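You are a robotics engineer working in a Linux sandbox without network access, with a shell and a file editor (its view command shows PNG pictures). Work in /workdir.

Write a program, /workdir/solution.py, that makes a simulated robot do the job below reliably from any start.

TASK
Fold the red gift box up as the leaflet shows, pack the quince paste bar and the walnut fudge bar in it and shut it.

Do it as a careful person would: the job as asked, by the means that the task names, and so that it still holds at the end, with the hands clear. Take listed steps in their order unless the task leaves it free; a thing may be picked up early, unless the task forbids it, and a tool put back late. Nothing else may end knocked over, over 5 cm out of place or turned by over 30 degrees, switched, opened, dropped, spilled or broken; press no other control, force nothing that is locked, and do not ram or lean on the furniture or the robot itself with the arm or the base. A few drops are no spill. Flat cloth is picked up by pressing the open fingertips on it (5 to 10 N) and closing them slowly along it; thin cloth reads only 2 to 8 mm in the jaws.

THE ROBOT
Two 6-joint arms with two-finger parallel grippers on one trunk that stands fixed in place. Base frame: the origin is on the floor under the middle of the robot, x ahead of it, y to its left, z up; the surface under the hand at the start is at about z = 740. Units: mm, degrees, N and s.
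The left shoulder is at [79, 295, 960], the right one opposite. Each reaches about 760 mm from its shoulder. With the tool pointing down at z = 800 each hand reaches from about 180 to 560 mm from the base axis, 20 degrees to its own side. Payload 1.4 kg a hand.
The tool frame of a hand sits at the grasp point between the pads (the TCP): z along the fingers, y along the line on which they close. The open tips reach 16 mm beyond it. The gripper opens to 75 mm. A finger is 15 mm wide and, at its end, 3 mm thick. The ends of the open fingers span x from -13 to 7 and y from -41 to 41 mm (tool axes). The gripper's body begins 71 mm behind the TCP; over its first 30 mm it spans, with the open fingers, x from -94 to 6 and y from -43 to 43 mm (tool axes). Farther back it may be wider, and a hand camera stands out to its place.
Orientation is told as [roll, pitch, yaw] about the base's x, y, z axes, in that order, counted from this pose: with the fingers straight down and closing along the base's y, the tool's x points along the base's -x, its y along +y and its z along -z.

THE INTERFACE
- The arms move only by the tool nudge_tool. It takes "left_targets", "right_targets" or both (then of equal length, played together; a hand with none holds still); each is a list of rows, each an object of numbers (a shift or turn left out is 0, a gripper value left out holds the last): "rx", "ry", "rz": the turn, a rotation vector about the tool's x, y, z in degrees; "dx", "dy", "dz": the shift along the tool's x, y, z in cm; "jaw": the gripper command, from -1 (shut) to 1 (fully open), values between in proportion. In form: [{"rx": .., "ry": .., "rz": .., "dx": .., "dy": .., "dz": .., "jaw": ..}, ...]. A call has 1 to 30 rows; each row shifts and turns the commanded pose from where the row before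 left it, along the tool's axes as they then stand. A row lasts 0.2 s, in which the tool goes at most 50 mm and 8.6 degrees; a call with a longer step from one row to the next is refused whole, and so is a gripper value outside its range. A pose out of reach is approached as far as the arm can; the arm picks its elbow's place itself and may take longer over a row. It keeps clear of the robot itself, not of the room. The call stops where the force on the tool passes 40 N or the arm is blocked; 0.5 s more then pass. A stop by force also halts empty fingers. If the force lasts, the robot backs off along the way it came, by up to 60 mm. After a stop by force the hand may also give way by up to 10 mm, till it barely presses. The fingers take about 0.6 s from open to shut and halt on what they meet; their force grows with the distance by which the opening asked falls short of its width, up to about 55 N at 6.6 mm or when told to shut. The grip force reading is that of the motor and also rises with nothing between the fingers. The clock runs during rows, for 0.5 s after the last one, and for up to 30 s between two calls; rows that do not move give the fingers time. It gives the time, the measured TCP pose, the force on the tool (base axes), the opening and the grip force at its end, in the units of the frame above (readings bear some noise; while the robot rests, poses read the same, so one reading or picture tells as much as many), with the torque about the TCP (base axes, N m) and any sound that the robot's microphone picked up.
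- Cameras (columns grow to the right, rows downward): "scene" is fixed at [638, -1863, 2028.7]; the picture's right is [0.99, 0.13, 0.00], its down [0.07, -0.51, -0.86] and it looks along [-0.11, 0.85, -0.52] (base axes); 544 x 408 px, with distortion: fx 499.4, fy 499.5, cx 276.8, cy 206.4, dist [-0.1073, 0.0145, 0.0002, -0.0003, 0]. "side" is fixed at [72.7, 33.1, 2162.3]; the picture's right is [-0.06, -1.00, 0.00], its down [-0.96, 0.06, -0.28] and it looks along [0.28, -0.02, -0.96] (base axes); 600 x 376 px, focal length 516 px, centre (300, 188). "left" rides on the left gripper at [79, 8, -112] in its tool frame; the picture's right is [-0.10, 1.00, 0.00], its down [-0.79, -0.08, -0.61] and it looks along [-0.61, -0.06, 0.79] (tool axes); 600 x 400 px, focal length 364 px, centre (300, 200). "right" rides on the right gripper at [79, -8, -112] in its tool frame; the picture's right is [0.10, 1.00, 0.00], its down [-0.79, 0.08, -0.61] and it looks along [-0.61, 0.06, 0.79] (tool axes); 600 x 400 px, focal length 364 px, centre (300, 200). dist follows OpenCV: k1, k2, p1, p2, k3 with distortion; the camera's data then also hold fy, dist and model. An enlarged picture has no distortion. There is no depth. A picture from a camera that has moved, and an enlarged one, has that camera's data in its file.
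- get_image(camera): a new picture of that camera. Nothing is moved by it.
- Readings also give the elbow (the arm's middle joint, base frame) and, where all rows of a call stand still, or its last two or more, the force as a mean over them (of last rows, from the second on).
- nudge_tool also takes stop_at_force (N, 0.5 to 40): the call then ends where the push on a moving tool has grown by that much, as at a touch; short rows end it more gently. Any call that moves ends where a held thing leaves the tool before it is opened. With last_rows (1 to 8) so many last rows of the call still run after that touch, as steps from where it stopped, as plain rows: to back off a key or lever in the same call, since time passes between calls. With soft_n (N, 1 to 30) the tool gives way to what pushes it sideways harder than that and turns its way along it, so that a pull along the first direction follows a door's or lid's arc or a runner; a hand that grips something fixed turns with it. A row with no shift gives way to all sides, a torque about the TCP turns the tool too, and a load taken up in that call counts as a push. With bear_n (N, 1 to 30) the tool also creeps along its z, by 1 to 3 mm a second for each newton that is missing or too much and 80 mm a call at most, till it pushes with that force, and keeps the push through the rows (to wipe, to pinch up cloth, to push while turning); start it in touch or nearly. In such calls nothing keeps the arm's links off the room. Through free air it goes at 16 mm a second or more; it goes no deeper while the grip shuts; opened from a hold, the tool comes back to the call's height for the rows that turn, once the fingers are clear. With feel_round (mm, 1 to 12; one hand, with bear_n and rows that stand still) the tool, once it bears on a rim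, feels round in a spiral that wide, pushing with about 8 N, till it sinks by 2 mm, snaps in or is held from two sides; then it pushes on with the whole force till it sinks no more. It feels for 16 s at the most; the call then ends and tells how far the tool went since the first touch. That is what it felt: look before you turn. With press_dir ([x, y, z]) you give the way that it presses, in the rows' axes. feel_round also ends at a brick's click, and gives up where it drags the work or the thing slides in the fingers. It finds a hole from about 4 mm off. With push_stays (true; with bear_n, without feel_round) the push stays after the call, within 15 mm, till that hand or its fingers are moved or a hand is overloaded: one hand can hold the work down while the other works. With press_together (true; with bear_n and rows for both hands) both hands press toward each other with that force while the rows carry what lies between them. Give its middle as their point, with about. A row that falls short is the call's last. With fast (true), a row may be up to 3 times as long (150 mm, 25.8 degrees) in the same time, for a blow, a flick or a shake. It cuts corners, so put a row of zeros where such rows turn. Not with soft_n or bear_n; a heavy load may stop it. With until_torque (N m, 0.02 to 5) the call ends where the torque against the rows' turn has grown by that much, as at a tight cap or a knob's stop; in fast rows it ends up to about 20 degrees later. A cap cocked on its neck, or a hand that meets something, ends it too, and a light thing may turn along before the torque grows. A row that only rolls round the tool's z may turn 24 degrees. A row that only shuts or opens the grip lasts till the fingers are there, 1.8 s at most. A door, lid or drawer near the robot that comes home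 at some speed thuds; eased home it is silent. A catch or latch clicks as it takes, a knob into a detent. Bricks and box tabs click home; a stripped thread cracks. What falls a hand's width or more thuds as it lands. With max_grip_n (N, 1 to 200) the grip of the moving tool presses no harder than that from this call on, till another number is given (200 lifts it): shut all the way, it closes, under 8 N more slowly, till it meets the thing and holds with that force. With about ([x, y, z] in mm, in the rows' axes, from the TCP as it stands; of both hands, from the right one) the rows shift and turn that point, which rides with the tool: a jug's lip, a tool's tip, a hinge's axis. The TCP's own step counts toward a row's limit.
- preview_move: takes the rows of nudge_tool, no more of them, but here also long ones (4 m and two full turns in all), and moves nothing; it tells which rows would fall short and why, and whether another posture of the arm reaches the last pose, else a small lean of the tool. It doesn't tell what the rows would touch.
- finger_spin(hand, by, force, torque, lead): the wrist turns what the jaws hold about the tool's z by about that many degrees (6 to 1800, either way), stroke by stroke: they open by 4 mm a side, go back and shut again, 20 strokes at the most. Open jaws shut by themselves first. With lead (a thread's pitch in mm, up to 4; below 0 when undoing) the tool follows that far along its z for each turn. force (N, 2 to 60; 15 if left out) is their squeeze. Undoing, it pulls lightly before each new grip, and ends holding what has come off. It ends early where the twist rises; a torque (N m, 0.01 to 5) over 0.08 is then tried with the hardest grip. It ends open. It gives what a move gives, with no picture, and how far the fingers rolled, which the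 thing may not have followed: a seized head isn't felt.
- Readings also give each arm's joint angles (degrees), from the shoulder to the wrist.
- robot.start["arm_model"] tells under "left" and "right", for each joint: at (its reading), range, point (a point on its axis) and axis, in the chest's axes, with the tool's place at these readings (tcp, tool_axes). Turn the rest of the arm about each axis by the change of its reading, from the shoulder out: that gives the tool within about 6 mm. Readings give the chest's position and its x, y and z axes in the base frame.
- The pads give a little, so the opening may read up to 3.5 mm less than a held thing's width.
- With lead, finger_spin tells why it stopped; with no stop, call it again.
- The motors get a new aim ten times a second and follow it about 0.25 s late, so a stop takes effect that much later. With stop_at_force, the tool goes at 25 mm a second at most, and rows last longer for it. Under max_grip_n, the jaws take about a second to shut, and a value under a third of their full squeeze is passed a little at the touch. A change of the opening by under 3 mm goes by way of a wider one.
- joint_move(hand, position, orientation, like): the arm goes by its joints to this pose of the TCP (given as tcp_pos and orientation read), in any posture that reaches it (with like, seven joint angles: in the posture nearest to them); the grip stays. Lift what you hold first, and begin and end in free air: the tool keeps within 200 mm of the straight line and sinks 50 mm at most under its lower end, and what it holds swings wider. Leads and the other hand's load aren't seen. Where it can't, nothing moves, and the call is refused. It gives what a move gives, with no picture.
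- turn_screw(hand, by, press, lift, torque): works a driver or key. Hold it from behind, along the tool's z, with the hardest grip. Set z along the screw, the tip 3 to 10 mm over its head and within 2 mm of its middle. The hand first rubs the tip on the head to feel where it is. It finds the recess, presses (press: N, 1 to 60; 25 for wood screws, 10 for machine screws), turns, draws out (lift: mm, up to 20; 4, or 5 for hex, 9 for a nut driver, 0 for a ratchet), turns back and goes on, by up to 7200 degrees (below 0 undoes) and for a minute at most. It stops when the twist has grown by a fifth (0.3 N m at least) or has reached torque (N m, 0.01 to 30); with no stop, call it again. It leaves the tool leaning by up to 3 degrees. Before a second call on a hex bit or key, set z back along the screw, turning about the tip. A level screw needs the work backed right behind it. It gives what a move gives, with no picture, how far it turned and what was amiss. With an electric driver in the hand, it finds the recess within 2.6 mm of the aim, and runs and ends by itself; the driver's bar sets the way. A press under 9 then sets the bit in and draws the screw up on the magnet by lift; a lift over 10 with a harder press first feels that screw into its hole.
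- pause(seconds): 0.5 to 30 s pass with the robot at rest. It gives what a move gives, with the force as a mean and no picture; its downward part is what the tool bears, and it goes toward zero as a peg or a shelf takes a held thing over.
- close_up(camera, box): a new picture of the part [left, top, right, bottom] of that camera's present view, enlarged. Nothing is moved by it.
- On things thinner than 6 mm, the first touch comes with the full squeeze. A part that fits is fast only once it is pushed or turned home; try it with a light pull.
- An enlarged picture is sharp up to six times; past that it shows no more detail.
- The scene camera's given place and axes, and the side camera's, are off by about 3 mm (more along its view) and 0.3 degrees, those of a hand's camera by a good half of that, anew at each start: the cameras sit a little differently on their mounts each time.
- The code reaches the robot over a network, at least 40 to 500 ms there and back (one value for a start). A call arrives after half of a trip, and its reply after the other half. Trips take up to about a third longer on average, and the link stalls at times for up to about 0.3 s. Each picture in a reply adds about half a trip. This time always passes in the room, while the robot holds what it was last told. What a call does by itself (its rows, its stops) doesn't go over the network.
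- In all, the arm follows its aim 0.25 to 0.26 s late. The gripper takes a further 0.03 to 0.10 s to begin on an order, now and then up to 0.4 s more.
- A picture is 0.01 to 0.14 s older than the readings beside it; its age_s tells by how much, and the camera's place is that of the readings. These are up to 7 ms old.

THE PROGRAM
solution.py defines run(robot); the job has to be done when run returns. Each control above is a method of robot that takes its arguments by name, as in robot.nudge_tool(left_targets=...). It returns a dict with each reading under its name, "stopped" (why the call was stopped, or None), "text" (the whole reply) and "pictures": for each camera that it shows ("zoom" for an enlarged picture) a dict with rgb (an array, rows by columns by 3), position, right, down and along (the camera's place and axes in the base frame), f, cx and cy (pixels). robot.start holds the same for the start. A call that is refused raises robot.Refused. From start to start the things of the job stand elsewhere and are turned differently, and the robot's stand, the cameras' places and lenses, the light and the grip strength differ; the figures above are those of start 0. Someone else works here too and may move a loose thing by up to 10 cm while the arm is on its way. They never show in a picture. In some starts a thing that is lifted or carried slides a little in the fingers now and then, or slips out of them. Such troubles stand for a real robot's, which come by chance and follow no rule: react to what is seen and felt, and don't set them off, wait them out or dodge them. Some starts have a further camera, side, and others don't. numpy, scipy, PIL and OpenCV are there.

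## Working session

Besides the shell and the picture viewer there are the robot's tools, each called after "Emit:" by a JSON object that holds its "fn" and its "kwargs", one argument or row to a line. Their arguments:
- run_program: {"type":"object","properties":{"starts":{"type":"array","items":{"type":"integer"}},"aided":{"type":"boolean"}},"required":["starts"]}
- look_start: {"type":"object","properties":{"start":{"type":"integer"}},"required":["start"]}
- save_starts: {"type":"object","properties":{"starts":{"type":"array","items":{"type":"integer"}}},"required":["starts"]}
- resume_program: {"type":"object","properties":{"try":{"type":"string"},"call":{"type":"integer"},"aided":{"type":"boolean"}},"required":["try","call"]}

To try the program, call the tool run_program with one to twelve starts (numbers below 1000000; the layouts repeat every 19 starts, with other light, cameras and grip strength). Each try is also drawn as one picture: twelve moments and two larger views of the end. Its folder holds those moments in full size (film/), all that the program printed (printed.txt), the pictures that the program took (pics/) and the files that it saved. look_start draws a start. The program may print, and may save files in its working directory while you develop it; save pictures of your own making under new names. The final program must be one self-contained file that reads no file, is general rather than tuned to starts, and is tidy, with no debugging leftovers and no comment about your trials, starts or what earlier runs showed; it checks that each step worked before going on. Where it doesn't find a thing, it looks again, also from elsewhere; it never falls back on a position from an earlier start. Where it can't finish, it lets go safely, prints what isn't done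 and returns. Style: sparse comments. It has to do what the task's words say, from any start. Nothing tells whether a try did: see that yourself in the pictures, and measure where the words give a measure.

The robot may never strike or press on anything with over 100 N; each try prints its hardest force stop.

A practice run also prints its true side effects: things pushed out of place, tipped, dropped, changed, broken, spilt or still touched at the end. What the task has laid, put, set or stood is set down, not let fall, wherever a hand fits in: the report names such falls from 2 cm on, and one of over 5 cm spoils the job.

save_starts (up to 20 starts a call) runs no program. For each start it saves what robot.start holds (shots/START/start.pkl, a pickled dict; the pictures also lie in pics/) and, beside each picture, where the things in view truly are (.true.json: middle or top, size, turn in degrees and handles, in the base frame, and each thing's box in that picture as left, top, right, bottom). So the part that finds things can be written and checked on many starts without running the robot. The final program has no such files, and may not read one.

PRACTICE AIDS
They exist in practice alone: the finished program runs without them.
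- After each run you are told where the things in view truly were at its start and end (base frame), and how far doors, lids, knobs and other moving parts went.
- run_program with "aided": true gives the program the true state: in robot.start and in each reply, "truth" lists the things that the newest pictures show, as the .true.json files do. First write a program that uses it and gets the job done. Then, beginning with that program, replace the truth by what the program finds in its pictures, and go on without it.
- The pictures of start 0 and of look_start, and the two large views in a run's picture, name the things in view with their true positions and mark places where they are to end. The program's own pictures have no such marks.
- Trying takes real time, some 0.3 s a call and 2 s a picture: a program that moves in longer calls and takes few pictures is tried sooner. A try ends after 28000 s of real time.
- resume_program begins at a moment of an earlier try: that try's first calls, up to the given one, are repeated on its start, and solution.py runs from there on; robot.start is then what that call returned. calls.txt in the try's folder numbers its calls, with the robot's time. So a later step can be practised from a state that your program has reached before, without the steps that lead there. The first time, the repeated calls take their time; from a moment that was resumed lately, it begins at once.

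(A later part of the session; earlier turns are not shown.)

```bash
cd /workdir; cat dev/job2.py dev/job3.py
```

```text
    # The ears and the side walls

    def side_frame(self, side):
        """The frame on a side wall's crease, its second axis inward; the arm on that side and the other one."""
        return Frame(self.box, (0, 1), (-side, 0), (side * 88.3, 0)), *self.arms[::-side]

    def pin(self, side):
        """Holds the base down with the other arm, for the work on this side."""
        if self.pinned == side:
            return
        if self.pinned:
            self.unpin()
            self.see(['front', 'back'])
        self.bring_back()
        W, arm, other = self.side_frame(side)
        press = W((-13, 123, CARD), hand(180, 27, 12), jaw=-1, tip=END)
        self.rig.swing({arm: W((-30, -70, 170), hand(180, 25, -35), jaw=-1), other: press.but(-170 * press.R[:, 2] + 20 * UP)})
        self.rig.move({other: [press.but(-60 * press.R[:, 2])]}, 200)
        self.hold(other, press, 16)
        self.note('pin', other)
        self.pinned = side

    def unpin(self):
        if self.pinned:
            self.unhold(self.side_frame(self.pinned)[2], 170)
        self.pinned = 0

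    def open_ears(self, side):
        return [(name, s) for name, s in (('bear' + letter(side), 1), ('fear' + letter(side), -1)) if self.box[name] < 76]

    def fold_ears(self, side):
        self.pin(side)
        W, arm, _ = self.side_frame(side)
        for name, s in self.open_ears(side):
            def on(angle, force=0.0, speed=None):
                pitch = np.clip(angle * 0.35, 0, 42) if s > 0 else np.clip(14 + angle / 3, 0, 14)
                E, t = self.box.but(**{name: angle}).panels[name]
                p = E @ vec(side * 123, s * 72, -5) + t
                p[2] = TABLE + 18 + max(angle, 0) / 25
                return Step(p, W((0, 0, 0), hand(180, pitch, -48)).R, force * E[:, 2], -1, speed=speed)

            def back(step, by):
                return step.but(W.R @ vec(0, -0.75, 0.65) * by)
            first = on(min(self.box[name], 0)).but(W.R @ vec(s * (25 if s > 0 else 38), 0, 0))
            self.rig.move({arm: [back(first, 80).but(speed=200), first, on(0, 1.5, 60), on(25, 2.5), on(50, 3.5), on(75, 3.5), on(100, 3.5),
                                 on(125, 3.5), on(146 + 6 * s, 3.2 + 0.5 * s)]}, 100)
            self.rig.pause(5)
            self.note(name, arm)
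            self.rig.move({arm: [on(115, 1.5), on(88, 0, 30), on(68, 0, 40), back(on(60), 90)]}, 120)
            self.expect(**{name: 90})
            self.note(name + ' off', arm)

    def square_up(self, side):
        """Pushes the back and the front wall upright, till the ears stand on the base."""
        W, arm, _ = self.side_frame(side)

        def behind(v, out=0, force=0, speed=None):
            return W((v, 14 - out, 31 + 0.4 * out), hand(180, 25, -68), (-force, 0, 0), jaw=-1, tip=END, speed=speed)

        def before(v, up=0, speed=None):
            return W((v, 25 - up * 0.6, 55 + up), hand(180, 10, -30), jaw=-1, tip=(-14, 0, 8), speed=speed)
        if self.box['back'] < 82:
            self.rig.swing({arm: behind(70, 160)})
            self.rig.move({arm: [behind(98, 60), behind(98), behind(75, 0, 1, 60), behind(61, 0, 2.5, 60)]}, 150, rest=5)
            self.note('back held', arm)
            self.rig.move({arm: [behind(72, speed=25), behind(85), behind(85, 60), behind(40, 120), before(-30, 130)]}, 150)
            self.expect(back=85)
            self.note('back up', arm)
        if self.box['front'] < 82:
            self.rig.move({arm: [before(-60, 130), before(-95, 40), before(-95), before(-50, speed=60), before(-75, speed=20),
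                                 before(-80, 60), before(-60, 130)]}, 150)
            self.expect(front=85)
            self.note('front up', arm)

    def raise_side(self, side):
        self.pin(side)
        if not self.clicks[-side]:
            self.square_up(side)
        W, arm, _ = self.side_frame(side)

        def curl(radius, angle, roll, inward=0, normal=0, jaw=1):
            return W.under(-5, radius, angle, hand(180, 25, -roll), inward, normal, jaw=jaw, tip=(7, -18.75 * (jaw + 1), 16.5))
        self.rig.swing({arm: W((-5, -146, 70), hand(180, 25, -8), jaw=1, tip=PAD)})
        self.catch_edge(arm, W, -5, 135.4, 25)
        self.rig.move({arm: [curl(113, 30, 55, 0, 2), curl(113, 45, 52, 0, 2.5),
                             curl(114, 65, 48, 0, 2.5, 0.2), curl(114, 90, 40, 0, 2.5, -0.2)]}, 90, rest=15)
        self.note('side 90', arm)
        self.rig.move({arm: [curl(114, 65, 48, 0, 0, -0.2), curl(114, 45, 52, 0, 0, -0.2), curl(165, 35, 52, 0, 0, -0.2),
                             curl(200, 50, 40, 0, 0, -0.2)]}, 120)
        self.expect(**{'outer' + letter(side): 44, 'top' + letter(side): 8})
        self.note('side off', arm)

    def lock_side(self, side):
        """Each of the two tabs clicks as it goes home; a wall that isn't locked springs back."""
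        self.pin(side)
        n, self.rig.heard = letter(side), ''
        curled = self.box['top' + n] + self.box['inner' + n] > 65
        if curled and self.box['outer' + n] >= 75:
            self.seat_side(side)
            self.clicks[side] += 1 + self.rig.heard.count('click')
        elif curled or self.box['outer' + n] >= 25:
            if not self.clicks[-side] and min(self.box['front'], self.box['back']) < 79:
                self.square_up(side)
            self.roll_side(side, curled)
            self.clicks[side] = self.rig.heard.count('click')
        else:
            self.raise_side(side)

    def roll_side(self, side, curled):
        """Rolls the inner wall over the ears and presses its tabs into the base."""
        W, arm, other = self.side_frame(side)
        n, held = letter(side), other.step()

        def curl(radius, angle, roll, normal=0, width=0):
            return W.under(-5, radius, angle, hand(180, 25, -roll), 0, normal, jaw=opening(width), tip=(7, -width / 2, 16.5))

        def over(angle, roll, width, force):
            c, s = cos_sin(angle)
            at = vec(-5, 3.3, 67) + 46 * vec(0, s, c) + (1.3 + angle / 55) * vec(0, -c, s)
            return W(at, hand(180, 30, -roll), force * vec(0, c, -s), opening(width), (7, width / 2 + (3 if angle < 90 else 0), 16.5))

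        def pinch(width, height=26, down=0, v=-5):
            return W((v, 3.3, height), hand(180, 30, 0), (0, 0, -down), opening(width), END)
        if curled:
            start = max(self.box['outer' + n] - 20, 5)
            self.rig.swing({arm: curl(150, start + 15, 55, 0, 70)})
            self.rig.move({arm: [curl(100, start, 55, 0, 70), curl(48, start, 55, 0, 70), curl(48, 60, 55, 2, 66), curl(48, 88, 48, 3.5, 60)]}, 60)
            self.note('upright', arm)
            self.rig.move({arm: [curl(48, 88, 20, 3, 54), over(120, 0, 50, 3)]}, 60)
        else:
            self.rig.swing({arm: curl(200, 45, 48)})
            self.rig.move({arm: [curl(160, 28, 55), curl(112, 30, 55), curl(112, 60, 50, 1), curl(112, 88, 40, 2.5)]}, 120)
            self.note('roll 0', arm)
            self.rig.move({arm: [over(0, 36, 75, 2.5), over(20, 32, 75, 4.5), over(45, 24, 75, 5), over(70, 15, 75, 5), over(95, 5, 75, 5),
                                 over(115, 0, 75, 4.5)]}, 45)
            self.rig.move({arm: [over(125, 0, 64, 4.5)]}, 25)
        self.note('roll 125', arm)
        self.rig.move({arm: [over(140, 0, 50, 4.5), over(160, 0, 28, 4)], other: [held, held.but(push=-6 * UP)]}, 25)
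        self.note('roll 160', arm)
        self.rig.move({arm: [pinch(28), pinch(0)]}, 40, rest=4)
        self.note('home', arm)
        # If the tabs stub on the base, closing on the way up lifts them over it.
        for _ in range(3):
            if arm.width > 12:
                self.rig.move({arm: [pinch(28), pinch(28, 20), pinch(0, 34)]}, 40, rest=4)
                self.note('home again', arm)
        # In a light pinch the outer finger slips and the inner one drags the tabs down.
        for force in (17, 21, 24):
            if self.rig.heard.count('click') < 2:
                self.rig.move({arm: [pinch(14), pinch(14, 30)]}, 40)
                self.rig.move({arm: [pinch(0, 30)]}, rest=5, max_grip_n=5)
                self.note('light', arm)
                self.rig.move({arm: [pinch(0, 28, 8), pinch(0, 26, force)]}, 10, rest=2)
                self.note('down', arm)
                self.rig.move({arm: [pinch(0)]})
        self.rig.move({arm: [pinch(40), pinch(40, 110, v=-30)], other: [held, held]}, max_grip_n=200)
        folds = (90, 79, 100) if 'click' in self.rig.heard else (51, 54, 59)
        self.expect(**dict(zip(('outer' + n, 'top' + n, 'inner' + n), folds)))
        self.note('rolled', arm)

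    def seat_side(self, side):
        """Presses on the wall's top with the side of a finger till the tabs click."""
        W, arm, _ = self.side_frame(side)
        top = W((-22, 5, 68), hand(180, 30, -62), jaw=-1, tip=(5, -7, 4))
        self.rig.move({arm: [top.but(35 * UP, speed=200), top.but(8 * UP), top.but(-2 * UP, speed=35), top.but(-4 * UP, push=-17 * UP)]}, rest=3)
        self.note('seat', arm)
        self.rig.move({arm: [top.but(5 * UP), top.but(W.R @ vec(0, -30, 50))]})
        self.note('seated', arm)

    # The bars

    def grip_for(self, arm, bar):
        """A grip across the bar's width that the arm can take, or None."""
        for off, pitch, flip in product((0, 15, -15), (15, 25, 6, 35), (0, 180)):
            step = Step(bar.at(0, 0, GRIP_HEIGHT), hand(bar['yaw'] + flip + off, pitch), jaw=1, tip=(0, 0, 16.5))
            if arm.comfort([step, step.but(60 * UP)]) > 8:
                return step

    def coax(self, arm, name):
        """Turns a bar that lies badly for the fingers by pushing on one of its corners."""
        bar, ways = self.bars[name], []
        for u, v in product((-1, 1), (-1, 1)):
            way = [Step(p, hand(np.degrees(np.arctan2(*(arm.chain.points[0] - p)[1::-1])), np.clip((arm.distance(p) - 430) / 4.5, 0, 50)), jaw=-1)
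                   for across, w in ((58, 60), (58, 7), (-10, 7), (10, 70)) for p in [bar.at(32 * u, across * v, w)]]
            after = Box(*bar.at(0, -20 * v)[:2], bar['yaw'] - 50 * u * v)
            if arm.comfort(way) > 3:
                ways.append((self.grip_for(arm, after) is None, abs(arm.distance(after.t) - 400), way, after))
        if not ways:
            raise Failed('the %s is out of reach' % name)
        *_, way, self.bars[name] = min(ways, key=lambda option: option[:2])
        self.rig.swing({arm: way[0]})
        self.rig.move({arm: way[1:]}, 50)
        self.note('coaxed', arm)

    def pick(self, name):
        """Takes a bar across its width, once it has kept its place under the hand. Returns the arm and its grip."""
        for _ in range(8):
            bar = self.bars[name]
            arm, other = self.arms[::1 if bar['y'] > 0 else -1]
            if abs(bar['y']) < 150:
                self.rig.swing({other: other.parked()})
            grip = self.grip_for(arm, bar)
            self.rig.swing({arm: grip.but(grip.R @ vec(10, 0, -80)) if grip else arm.eye_on(bar.t, 300)}, rest=2)
            if self.see_bar(arm, name) > 70:
                continue
            bar, grip = self.bars[name], self.grip_for(arm, self.bars[name])
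            if not grip:
                self.coax(arm, name)
                continue
            self.rig.move({arm: [grip.but(43 * UP), grip.but(25 * UP)]})
            self.rig.settle([arm], 2, 1)
            self.note('over bar', arm)
            if self.see_bar(arm, name) < 20:
                grip = grip.but(self.bars[name].t - bar.t)
                self.rig.move({arm: [grip.but(20 * UP), grip.but(5 * UP), grip.but(speed=25)]}, 50, trimmed=True)
                self.rig.move({arm: [grip.but(jaw=-1)]}, rest=8, trimmed=True, max_grip_n=25)
                self.note('gripped', arm)
                if not self.holds(arm):
                    raise Failed('the %s is not in the fingers' % name)
                return arm, grip.but(jaw=-1)
            self.rig.move({arm: [arm.step().but(50 * UP)]})
        raise Failed('the %s cannot be taken' % name)

    @staticmethod
    def holds(arm):
        return 45 < arm.width < 58

    def carry(self, arm, name, steps, speed=120, **options):
        self.rig.move({arm: steps}, speed, **options)
        if not self.holds(arm):
            self.bars[name] = self.bars[name].but(x=arm.point()[0], y=arm.point()[1])
            raise Failed('the %s has slipped from the fingers' % name)

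    @contextmanager
    def carrying(self, arm, name, grip):
        """If something goes wrong on the way, the bar is put back where it came from."""
        try:
            yield
        except Failed:
            if self.holds(arm):
                here = arm.step()
                self.carry(arm, name, [here.but((TABLE + 115 - here.at[2]) * UP)])
                self.carry(arm, name, arm.level_way(grip.but(108 * UP)))
                self.set_down(arm, grip)
            raise

    def set_down(self, arm, put):
        self.rig.move({arm: [put.but(12 * UP), put.but(speed=30)]}, rest=2)
        self.note('down', arm)
        self.rig.move({arm: [put.but(jaw=1), put.but(15 * UP, speed=40), put.but(put.R @ vec(10, 0, -80))]}, rest=2, max_grip_n=200)

    def is_packed(self, level):
        return count_bars(self.views, self.box) > level

    def pack(self, name, level):
        """The hand leans to the front, so that its wrist passes the open lid."""
        self.bring_back()
        arm, grip = self.pick(name)
        with self.carrying(arm, name, grip):
            W, _, other = self.side_frame(-arm.sign)
            lean, depth = np.clip(13 + 0.6 * self.slope(), 8, 16), CARD + GRIP_HEIGHT + 6 + 19 * level

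            def over(height, out=0):
                v = (65 - min(height, 65)) * np.tan(np.radians(lean)) + 1 - out / 10
                return W((v, 88.3 - out, height), hand(270, pitch_of(grip), lean), tip=grip.tip)
            low = 48 if -W.local(grip.at)[1] > 130 else 115
            self.carry(arm, name, [grip.but(30 * UP, speed=80), grip.but((low - GRIP_HEIGHT) * UP)])
            self.carry(arm, name, arm.level_way(over(65, 240).but((low - 65) * UP)), 150)
            self.carry(arm, name, [over(112, 190), over(112), over(90)])
            self.rig.settle([arm], 2, 1)
            self.note('over box', arm)
            if abs(grip.at[1]) >= 150:
                self.glance(other)
            self.carry(arm, name, [over(65), over(depth + 12), over(depth).but(speed=30)], 70, rest=2, trimmed=True)
            self.note('down', arm)
            if np.linalg.norm(arm.point() - over(depth).at) > 16:
                raise Failed('the %s does not go in' % name)
        self.rig.move({arm: [over(depth).but(jaw=opening(58))]}, rest=2, trimmed=True, max_grip_n=200)
        self.bars[name] = self.box
        self.rig.move({arm: [over(depth + 15).but(speed=40), over(65), over(112), over(150, 150).but(W.R @ vec(-25, 0, 0))]}, trimmed=True)
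        self.note('packed', arm)

    # The lid

    def on_tuck(self, side, slope, lean, width=0, push=(0, 0, 0), back=0):
        """The pinch on the tuck, whose crease lies `slope` degrees ahead of upright; the hand leans to the front."""
        W = self.side_frame(side)[0]
        a, b = np.radians([slope, lean])
        step = W((57 - 105 * np.sin(a) - 17 * np.sin(b), 63, 66 + 105 * np.cos(a) + 17 * np.cos(b)), hand(270, 40, lean),
                 push, opening(width), END)
        return step.but(-back * step.R[:, 2])

    def slope(self):
        return self.box['back'] + self.box['lid'] - 90

    def hold_lid(self, side):
        self.bring_back()
        arm, slope = self.side_frame(side)[1], self.slope()
        lean = max(8, slope + self.box['tuck'])
        self.rig.swing({arm: self.on_tuck(side, slope, lean + 6, 70, back=75)})
        self.rig.move({arm: [self.on_tuck(side, slope, lean, 70), self.on_tuck(side, slope, lean)]}, rest=3)
        self.note('tuck gripped', arm)
        if not 1 < arm.width < 6:
            raise Failed('the tuck is not in the fingers')
        self.rig.move({arm: [self.on_tuck(side, -7, 6, 0, (0, 0, -9))]}, 40)
        self.expect(back=87, lid=-4)
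        self.note('lid held', arm)

    def release_lid(self, side, slope, lean):
        arm = self.side_frame(side)[1]
        self.rig.move({arm: [self.on_tuck(side, slope, lean)]}, 60)
        self.rig.move({arm: [self.on_tuck(side, slope, lean, 25)]}, rest=2)
        self.rig.move({arm: [self.on_tuck(side, slope, lean, 25, back=75)]})
        self.note('lid free', arm)

    def fold_wing(self, side):
        """One hand holds the lid by its tuck while the other gathers the wing against the lid."""
        self.hold_lid(-side)
        W, arm, other = self.side_frame(side)
        name, held = 'wing' + letter(side), other.step()
        E, t = self.box.panels['lid']
        F = W.moved(W.local(E @ vec(side * 76.6, 184, CARD / 2) + t))

        def around(angle, width, force=0.0, radius=45, speed=None):
            c, s = cos_sin(angle)
            R = hand(102 - angle / 26, -45, min(0, (angle - 120) / 8))
            return F(vec(1.3 * c - radius * s, -1.3 * s - radius * c, 0), R, force * vec(-c, s, 0), opening(width),
                     (7, -width / 2 - (3 if angle < 90 else 0), 16.5), speed)
        self.rig.swing({arm: around(0, 0, radius=100).but(F.R @ vec(-40, 0, 40))})
        self.rig.move({arm: [around(-12, 0, radius=90), around(-22, 0, radius=50)]}, 120)
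        self.note('behind', arm)
        for part in (((-8, 40, 1), (8, 75, 2.5), (30, 75, 3.5), (55, 75, 3.5), (80, 75, 3.5), (100, 75, 3.5)), ((120, 66, 3.5), (140, 44, 2), (155, 22, 0))):
            steps = [around(*step) for step in part]
            self.rig.move({arm: steps, other: [held.but(push=held.push - 0.7 * step.push) for step in steps]}, 40)
            self.note('wing %d' % part[-1][0], arm)
        self.rig.pause(5)
        self.note('held', arm, other)
        self.rig.move({arm: [around(150, 50), around(125, 72), around(95, 75), around(60, 75, radius=70, speed=80),
                             around(60, 0, radius=130, speed=120)]}, 40)
        self.release_lid(-side, -7, 8)
        self.expect(**{name: 91})

    def bend_tuck(self, side=-1):
        self.hold_lid(side)
        arm = self.side_frame(side)[1]
        self.rig.move({arm: [self.on_tuck(side, slope, lean, 0, (1.5, 0, -6)) for slope, lean in ((-12, 25), (-16, 50), (-19, 70), (-20, 88))]}, 100)
        self.note('tuck', arm)
        self.rig.pause(4)
        self.release_lid(side, -2, 58)
        self.expect(tuck=58)

    def shut(self, side=-1):
        """Sets the fingers astride the lid and the tuck, carries the tuck in behind the front wall and presses the lid home."""
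        if self.slope() < 62:
            if self.box['tuck'] < 40:
                return self.bend_tuck()
            self.bring_back()
        W, arm, other = self.side_frame(side)
        first, bent = self.slope(), self.box['tuck']

        def section(slope):
            """The tuck's crease, the way from there down the lid, and the lid's outward normal."""
            c, s = cos_sin(slope)
            return vec(np.interp(slope, (0, 25), (61, 54)) - 105.1 * s, 80, 66 + 105.1 * c), vec(s, 0, -c), vec(c, 0, s)

        def rear(at, lean, width, push):
            return W(at, hand(270, 40, lean), push, opening(width), (7, -width / 2, 16.5))

        def astride(slope, tuck, radius, down=0.0, force=0.0):
            lean = np.interp(slope, (-6, 4, 14, 28, 45, 58, 67), (8, 1, 2, 14, 28, 39, 44))
            crease, _, normal = section(slope)
            _, along, out = section(slope + tuck)
            across = section(lean)[2]
            front = crease - radius * along + CARD / 2 * out
            width = ((crease - front) @ normal + CARD / 2) / (normal @ across) + np.clip((130 - slope - tuck) * 0.7, 0, 24)
            return rear(front + width * across, lean, width, -down * UP - force * normal)

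        def on_lid(slope, lean, force, width=75):
            crease, along, normal = section(slope)
            return rear(crease + 30 * along + CARD / 2 * normal, lean, width, -force * normal)

        def check_tuck(slope, least):
            view = self.rig.look(other)
            fit = follow_box([view], self.box.but(back=88, lid=slope + 2, tuck=least + 15), ['lid', 'tuck'])
            self.keep('tuck', [view], ['lid', 'tuck']); self.seen(fit, ['lid', 'tuck'])
            if fit.share > 0.5 and fit.box['tuck'] < least:
                raise Failed('the tuck has slipped')
        if first < 62:
            start = astride(first, bent - 3, 46)
            gather = [astride(min(first + ahead, max(first, 45)), max(bent, tuck), radius, down) for ahead, tuck, radius, down in (
                (0, 0, 46, 0), (3, 70, 45, 0.5), (8, 82, 44, 1), (11, 98, 42, 2), (16, 114, 39, 4), (21, 122, 38, 4))]
            self.rig.swing({arm: start.but(W.R @ vec(-20, -40, 50))})
            self.rig.move({arm: [start.but(25 * UP, speed=120)] + gather[:4]}, 60)
            self.note('astride', arm)
            self.rig.move({arm: gather[4:]}, 60)
            self.note('gathered', arm)
            check_tuck(min(first + 21, max(first, 45)), 100)
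            self.rig.move({arm: [astride(slope, 122, 38, down, force) for slope, down, force in (
                (28, 2, 1.5), (45, 1.5, 2.5), (58, 1.5, 3), (67, 1.5, 3)) if slope > min(first + 21, max(first, 45))]}, 80)
            self.note('in', arm)
            self.rig.move({arm: [on_lid(68, 24, 3, 44), on_lid(70, 10, 3, 58), on_lid(78, 8, 4)]}, 80)
            self.note('open', arm)
            check_tuck(78, 88)
        else:
            self.rig.swing({arm: on_lid(first, 8, 0).but(60 * UP)})
            self.rig.move({arm: [on_lid(first, 8, 2)]}, 50)
        home = on_lid(90, 8, 10)
        self.rig.move({arm: [home.but(push=home.push + W.R @ vec(-2, 0, 0))]}, 40)
        self.note('close', arm)
        self.rig.pause(12)
        self.note('held', arm)
        self.rig.move({arm: [home.but(push=-3 * UP), home.but(15 * UP, push=(0, 0, 0), speed=12), home.but(70 * UP, push=(0, 0, 0))]})
        self.note('off', arm)
        self.expect(back=89, lid=88, tuck=90)
```

```bash
cd /workdir; cat dev/log.py dev/kin.py dev/boxm.py dev/plan.py dev/exp.py dev/e30.py
```

```text
import pickle as _pk, time as _time
class Logged:
    """dev only: records every call and reply"""
    def __init__(s, robot):
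        s._r=robot; s.start=robot.start; s.Refused=robot.Refused; s.log=[('start',{},robot.start)]; s.t0=_time.time(); s.n=0; s.hook=lambda r:0
    def __getattr__(s,name):
        f=getattr(s._r,name)
        def g(**k):
            s.n+=1
            r=f(**k); s.log.append((name,k,{a:b for a,b in r.items() if a!='pictures'})); s.hook(r); return r
        return g
    def save(s):
        _pk.dump(s.log,open('log.pkl','wb')); print('real time',round(_time.time()-s.t0,1),'calls',s.n)
import re
from contextlib import contextmanager, suppress
from copy import copy
from functools import cached_property, partial
from itertools import chain, product

import numpy as np
import cv2
from scipy.ndimage import map_coordinates
from scipy.optimize import least_squares
from scipy.spatial.transform import Rotation

DOWN = np.diag([-1.0, 1.0, -1.0])
REAL = [0, 1, 3, 4, 5, 6]


def vec(*a):
    return np.array(a, float)


def unit(v):
    v = np.asarray(v, float)
    return v / np.linalg.norm(v)


def expm(w):
    return cv2.Rodrigues(np.asarray(w, float))[0]


def logm(R):
    return Rotation.from_matrix(R).as_rotvec()


def turn(axis, deg):
    return expm(unit(axis) * np.radians(deg))


def from_rpy(rpy):
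    return Rotation.from_euler('xyz', rpy, degrees=True).as_matrix() @ DOWN


def to_rpy(R):
    return Rotation.from_matrix(R @ DOWN).as_euler('xyz', degrees=True)


class Chain:
    """Kinematics of one arm in the base frame; joint angles in radians."""

    def __init__(self, model, chest):
        self.q0 = np.radians(np.array(model['at'])[REAL])
        self.lo, self.hi = np.radians(np.array(model['range'])[REAL]).T
        self.points = np.array(model['point'])[REAL] + chest
        self.axes = [unit(a) for a in np.array(model['axis'])[REAL]]
        self.tcp = np.array(model['tcp']) + chest
        self.tool = Rotation.from_matrix(np.array(model['tool_axes']).T).as_matrix()

    def fk(self, q):
        R, t = np.eye(3), np.zeros(3)
        axes, points = [], []
        for a, c, d in zip(self.axes, self.points, q - self.q0):
            axes.append(R @ a)
            points.append(R @ c + t)
            E = expm(a * d)
            R, t = R @ E, t + R @ (c - E @ c)
        p = R @ self.tcp + t
        axes, points = np.array(axes), np.array(points)
        J = np.hstack([np.cross(axes, p - points), axes]).T
        return p, R @ self.tool, J, points

    def ik(self, p, R, q, clip=True):
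        q = np.array(q, float)
        w = vec(1, 1, 1, 200, 200, 200)
        for _ in range(40):
            p1, R1, J, _ = self.fk(q)
            e = np.r_[p - p1, logm(R @ R1.T)] * w
            if np.linalg.norm(e) < 0.01:
                break
            J = J * w[:, None]
            dq = np.linalg.solve(J.T @ J + 25 * np.eye(6), J.T @ e)
            q += dq * min(1, 0.5 / np.abs(dq).max())
            if clip:
                q = np.clip(q, self.lo, self.hi)
        return q, np.linalg.norm(e)


# The blank, in its own frame: u to the right, v towards the lid, w up from the table.
TABLE = 740.0
CARD = 2.6


def mirrored(half):
    return half + [(-u, v) for u, v in half[::-1]]


def blank_panels():
    """name: (parent, point on the crease, direction of the crease, outline)"""
    ear = [(84.9, 57.2), (131.6, 57.4), (135.3, 61.2), (135.3, 101.5), (110.3, 115.5), (84.9, 117.3)]
    wing = [(76.6, 122.5), (87.6, 124), (99.3, 129.5), (111, 138.8), (122.6, 151.8), (133.6, 167.1),
            (133.6, 198.1), (76.6, 217.9)]
    panels = {
        'base': (None, (0, 0), (1, 0), mirrored([(88.3, -54.1), (88.3, 54.1)])),
        'front': ('base', (0, -54.1), (-1, 0), mirrored(
            [(4, -109), (9.3, -112.8), (11, -119.2), (86, -119.2), (86, -54.1)])),
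        'back': ('base', (0, 54.1), (1, 0), mirrored([(86, 54.1), (86, 120)])),
        'lid': ('back', (0, 118.8), (1, 0), mirrored([(77.8, 118.8), (77.8, 225.1)])),
        'tuck': ('lid', (0, 223.9), (1, 0), mirrored(
            [(72.8, 223.9), (72.8, 261), (71.1, 269.6), (66.2, 276.9), (58.9, 281.8), (50.3, 283.5)])),
    }
    for s, n in ((1, 'R'), (-1, 'L')):
        for name, parent, at, outline in (
                ('fear', 'front', 84.9, [(u, -v) for u, v in ear[::-1]]),
                ('bear', 'back', 84.9, ear),
                ('wing', 'lid', 76.6, wing),
                ('outer', 'base', 88.3, [(88.3, -54.3), (99, -55.5), (154.6, -55.5), (154.6, 55.5), (99, 55.5), (88.3, 54.3)]),
                ('top', 'outer' + n, 153.4, [(153.4, -51.5), (160, -51.5), (160, 51.5), (153.4, 51.5)]),
                ('inner', 'top' + n, 160.0, [(160, -51.5), (223.7, -48.3), (223.7, 48.3), (160, 51.5)])):
            panels[name + n] = (parent, (s * at, 0), (0, -s), [(s * u, v) for u, v in outline[::s]])
    return panels


PANELS = blank_panels()
CREASES = list(PANELS)[1:]


def panel_poses(folds):
    """Turn and shift of each panel from the flat blank, for fold angles in degrees."""
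    poses = {}
    for name, (parent, at, axis, _) in PANELS.items():
        R, t = poses[parent] if parent else (np.eye(3), np.zeros(3))
        angle = folds.get(name, 0)
        if angle:
            c, E = vec(*at, CARD / 2), turn((*axis, 0), angle)
            R, t = R @ E, t + R @ (c - E @ c)
        poses[name] = R, t
    return poses


def blank_chart():
    """The number of the panel at each square millimetre of the flat blank."""
    chart = np.full((600, 600), -1)
    for i, panel in enumerate(PANELS.values()):
        chart[cv2.fillPoly(np.zeros(chart.shape, np.uint8), [np.int32(np.round(panel[3])) + 300], 1) > 0] = i
    return chart


def panel_at(points):
    u, v = np.moveaxis(np.clip(points[..., :2] + 300.5, 0, 599).astype(int), -1, 0)
    return CHART[v, u]


def rim_samples(step=4.0):
    """Points round each panel at half the card's thickness: the point, the outward normal, the panel, whether it is a cut."""
    names, rows = list(PANELS), []
    for i, (name, (parent, _, _, outline)) in enumerate(PANELS.items()):
        for a, b in zip(outline, outline[1:] + outline[:1]):
            a, b = vec(*a, CARD / 2), vec(*b, CARD / 2)
            count, out = int(round(np.linalg.norm(b - a) / step)), np.cross(unit(b - a), (0, 0, 1))
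            for p in (a + (b - a) * (k + 0.5) / count for k in range(count)):
                j = panel_at(p + 2 * out)
                rows.append((p, out, i, j < 0 or (names[j] != parent and PANELS[names[j]][0] != name)))
    return map(np.array, zip(*rows))


CHART = blank_chart()
RIM, RIM_OUT, RIM_PANEL, RIM_CUT = rim_samples()
CORNERS = [np.array([(u, v, w) for u, v in panel[3] for w in (0, CARD)]) for panel in PANELS.values()]


# Nooks of the blank's outline in pairs; a fingertip in each cages the blank.
NOOKS = [((145, -65), (-145, 65)), ((145, -65), (-113, 127)), ((145, -65), (-87, 226)), ((113, 127), (-113, 127))]
OUTLINE = RIM[RIM_CUT][::3]


def wrapped(angle):
    return (angle + 180) % 360 - 180


def apart(a, b):
    return (np.linalg.norm(a[:, None, :3] - b[None, :, :3], axis=2) - a[:, None, 3] - b[None, :, 3]).min()


def slid(box, goal, s):
    return box.but(x=box['x'] + (goal['x'] - box['x']) * s, y=box['y'] + (goal['y'] - box['y']) * s,
                   yaw=box['yaw'] + wrapped(goal['yaw'] - box['yaw']) * s)


def remaining(box, goal):
    return np.linalg.norm(box.t - goal.t) + 3 * abs(wrapped(box['yaw'] - goal['yaw']))


def plan_slide(arms, box, goal, near, far):
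    """The nooks for the two arms, and the place nearest to the goal that they can bring the blank to."""
    pairs = [[(s * u, v) for u, v in pair[::k]] for pair in NOOKS for s in (1, -1) for k in (1, -1)]
    turn_by = wrapped(goal['yaw'] - box['yaw'])
    ends = [Box(goal['x'] + dx, goal['y'] + dy, box['yaw'] + turn_by * s)
            for s in (1, 0.85, 0.7, 0.55, 0.4, 0.2, 0) for dx in (0, -30, 30) for dy in (0, -40, 40, -80, 80)]
    for end in sorted(ends, key=lambda end: remaining(end, goal)):
        way = [slid(box, end, s) for s in np.linspace(0, 1, 7)]
        if max((OUTLINE @ b.R[0]).max() + b['x'] for b in way) > far:
            continue
        options = []
        for pair in pairs:
            spots = np.array([[b.at(*nook) for nook in pair] for b in way])
            reach = max(arm.distance(p) for row in spots for arm, p in zip(arms, row))
            if spots[..., 0].min() > max(near, 265) and reach < 565 and (spots[:, 0, 1] - spots[:, 1, 1]).min() > 60:
                options.append((max(reach, 470) - 0.2 * np.linalg.norm(spots[0, 0] - spots[0, 1]), pair, spots))
        for _, pair, spots in sorted(options, key=lambda option: option[0]):
            if all(apart(*(arm.balls(arm.solve(step.p, step.R)[0]) for arm, p in zip(arms, row)
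                           for step in [Step(p, arm.easy(p))])) > 20 for row in spots[::2]):
                return pair, end
    return None, None


np.set_printoptions(precision=1,suppress=True,linewidth=170)
SHORT={'front wall':'front','back wall':'back','lid':'lid','tuck flap':'tuck'}
for _s,_n in (('left','L'),('right','R')):
    for _a,_b in (('front ear','fear'),('back ear','bear'),('lid wing','wing'),('outer wall','outer'),('wall top','top'),('inner wall','inner')): SHORT[_s+' '+_a]=_b+_n
def truth(r):
    out={}
    for t in r.get('truth',[]):
        if t['name']=='red gift box': out['box']=(t['centre'],t['yaw'],t['tilt'])
        elif 'now' in t: out[SHORT[t['name'][13:]]]=t['now']
        elif 'bar' in t['name']: out[t['name']]=(t['centre'],t['yaw'])
    return out
def run(robot):
    robot=Logged(robot)
    try: go(robot)
    except Failed as e: print('== NOT DONE',e)
    finally:
        robot.save(); _pk.dump(SEEN,open('seen.pkl','wb'))
DRY=False; SEEN=[]
def dbg(a,q,m): b=a.balls(q); return f' miss {m:.0f} q {np.degrees(q).round()} low {(b[:,2]-b[:,3]).min()-TABLE:.0f}'
def lean_note(a,step,lean): print('== lean',a.name,lean,step.at.round())
def _freeze(v):
    if isinstance(v,Box): return ('Box',type(v).__name__,v.state)
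    if isinstance(v,dict): return {k:_freeze(x) for k,x in v.items()}
    return v
def _thaw(v):
    if isinstance(v,tuple) and v and isinstance(v[0],str) and v[0]=='Box': return globals()[v[1]](**v[2])
    if isinstance(v,dict): return {k:_thaw(x) for k,x in v.items()}
    return v
class X(Job):
    """experiment helper"""
    def __init__(s,robot):
        s.robot=robot; s.T={}; s.live=set(); s.fresh=set()
        if STATE:
            import base64,zlib
            d=_pk.loads(zlib.decompress(base64.b64decode(STATE))); now=robot.start
            for c in d['start']['pictures'].values(): c['rgb']=np.zeros((8,8,3),'u1')
            robot.start=d['start']; Job.__init__(s,robot); s.T=d['T']; robot.n=d['n']; s.__dict__.update(_thaw(d['extra']))
            for a in s.rig.arms:
                a.rest_at(d[a.name]['aim']); a.__dict__.update(d[a.name])
            s.upd(now)
            if s.box is None: s.box=s.real
        else: Job.__init__(s,robot); s.upd(robot.start)
        s.L,s.R=s.arms; globals()['JOB']=s; robot.hook=s.upd
    def mark(s,name):
        extra=_freeze({k:v for k,v in s.__dict__.items() if k not in('robot','rig','arms','L','R','T','live','views')})
        st={k:v for k,v in s.robot.start.items() if k not in('truth','pictures','text')}
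        st['pictures']={c:{k:v for k,v in p.items() if k!='rgb'} for c,p in s.robot.start['pictures'].items()}
        d=dict(start=st,T=s.T,n=s.robot.n,extra=extra,**{a.name:{k:getattr(a,k) for k in('cal','side','jaw','aim','sent','q','want','trim','push','tip','width')} for a in s.rig.arms})
        _pk.dump(d,open(f'mark_{name}.pkl','wb')); print('MARK',name,s.robot.n,'t',s.rig.last.get('time_s'),'real',round(_time.time()-s.robot.t0))
    def stages(s):
        L=Job.stages(s)
        return [t for t in L if t[0] not in s.past]
    def prepare(s):
        if STATE:
            if not s.pinned and s.box['outerR']>80: s.see(LID)
            return
        if not DRY:
            Job.prepare(s); print('cal',s.box.state,s.T.get('box'),[a.cal.round(1).tolist() for a in s.rig.arms]); print({n:(b.t,round(b['yaw']),round(b['shade'],2),s.T.get(n)) for n,b in s.bars.items()}); return
        s.box=s.real
        for n in BARS: s.bars[n]=Box(*s.T[n][0][:2],s.T[n][1]) if n in s.T else None
        for a in s.arms: s.rig.jump(a,vec(330,a.sign*300,930),DOWN)
        for a in s.arms:
            for *w,d in SURVEY:
                try: s.rig.swing({a:survey_step(a,s.box.at(0,20),w,d)})
                except Failed as e: print('== survey',a.name,w,e)
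            s.rig.swing({a:a.parked()})
        n=len(list(s.sweep()))
        if n<10: print('== sweep',n)
        s.set_places()
    def achieve(s,task,done,act,creases):
        s.mark(task.replace('the ','').replace(' ','_')); Job.achieve(s,task,done,act,creases); s.past=s.past+[task]
    past=[]; inside=0
    def seen(s,fit,names):
        b=fit.box; T=s.T; d=''
        if 'box' in T: d='d %.0f %.0f %.1f'%(b['x']-T['box'][0][0],b['y']-T['box'][0][1],wrapped(b['yaw']-T['box'][1]))
        print('see',s.robot.n,'sh %.2f/%d'%(fit.share,fit.close),'at %.0f %.0f %.0f'%(b['x'],b['y'],b['yaw']),d,' '.join(f"{n}={b[n]:.0f}"+(f"({b[n]-T[n]:+.0f})" if n in s.fresh else '') for n in names))
    def eyes(s,az):
        s.fresh=set(); V=Job.eyes(s,az); s.keep('box',V,s.names); return V
    def glanced(s,fit,box,score):
        s.keep('glance',fit.views,()); print('glance',s.robot.n,'%.0f'%remaining(box,s.box),'gain %.0f of %.0f'%(score-fit.score(s.box,False),score))
    def glance(s,*arms):
        if not DRY: Job.glance(s,*arms)
    def is_packed(s,level):
        if DRY: return s.bars[BARS[level]] is not None and s.bars[BARS[level]]['front']>60
        return Job.is_packed(s,level)
    def upd(s,r):
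        t=truth(r); s.T.update(t)
        if t: s.prev=s.live; s.live=set(t); s.fresh=getattr(s,'fresh',set())|s.live
    def note(s,tag,*arms):
        for a in arms: s.st(a,tag)
    def keep(s,kind,views,names):
        if not DRY: SEEN.append(dict(kind=kind,n=s.robot.n,names=names,box=s.box.state if s.box else None,bars=_freeze(s.bars),T=dict(s.T),fresh=set(s.fresh),pinned=s.pinned,
            hands={a.name:(*a.pose(),a.width,a.q) for a in s.arms},cal={a.name:a.cal for a in s.arms},views=[dict(rgb=v.rgb,f=v.f,c=v.c,p=v.p,R=v.R,arm=v.arm.name,q=v.q,side=v.side) for v in views]))
    def see(s,names):
        s.names=names
        if DRY: s.eyes(120)
        else: Job.see(s,names)
    def see_bar(s,arm,name):
        if DRY: return 0
        look=s.rig.look
        def spy(a): v=look(a); s.keep('bar',[v],name); return v
        s.rig.look=spy
        try: d=Job.see_bar(s,arm,name)
        finally: del s.rig.look
        b=s.bars[name]; print('bar',s.robot.n,name[:6],'moved %.0f at %.0f %.0f %.0f'%(d,b['x'],b['y'],b['yaw']),s.T.get(name)); return d
    @property
    def real(s):
        c,y,_=s.T['box']; return Box(c[0],c[1],y,**{k:v for k,v in s.T.items() if k in PANELS})
    def mv(s,a,steps,speed=120,tag=None,**k):
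        s.rig.move({a:steps},speed,**k)
        if tag is not None: s.st(a,tag)
    def st(s,a,tag=''):
        b=s.real if 'box' in s.T else s.box; tip=b.local(a.point()); g=a.step(); w=np.degrees(logm(g.R@a.pose()[1].T))@b.R
        snd=[l for l in s.rig.last.get('text','').split('\n') if 'heard' in l]
        i=lambda v:'(%d %d %d)'%tuple(np.round(v))
        print(tag,a.name[0],s.robot.n,'tip',i(tip),'err',i(b.local(g.at)-tip),'F',i(a.force@b.R),'w%.1f'%a.width,'|',s.state(),*snd)
    def state(s):
        if 'box' not in s.T: return ''
        return ' '.join(f'{k}={v:.{int(abs(v)<3)}f}' for k,v in s.T.items() if k in PANELS and abs(v)>0.45 and k in s.live)+' box %d,%d,%d %d %d'%(*s.T['box'][0],*s.T['box'][1:])
def go(robot):
    X(robot).work()
```

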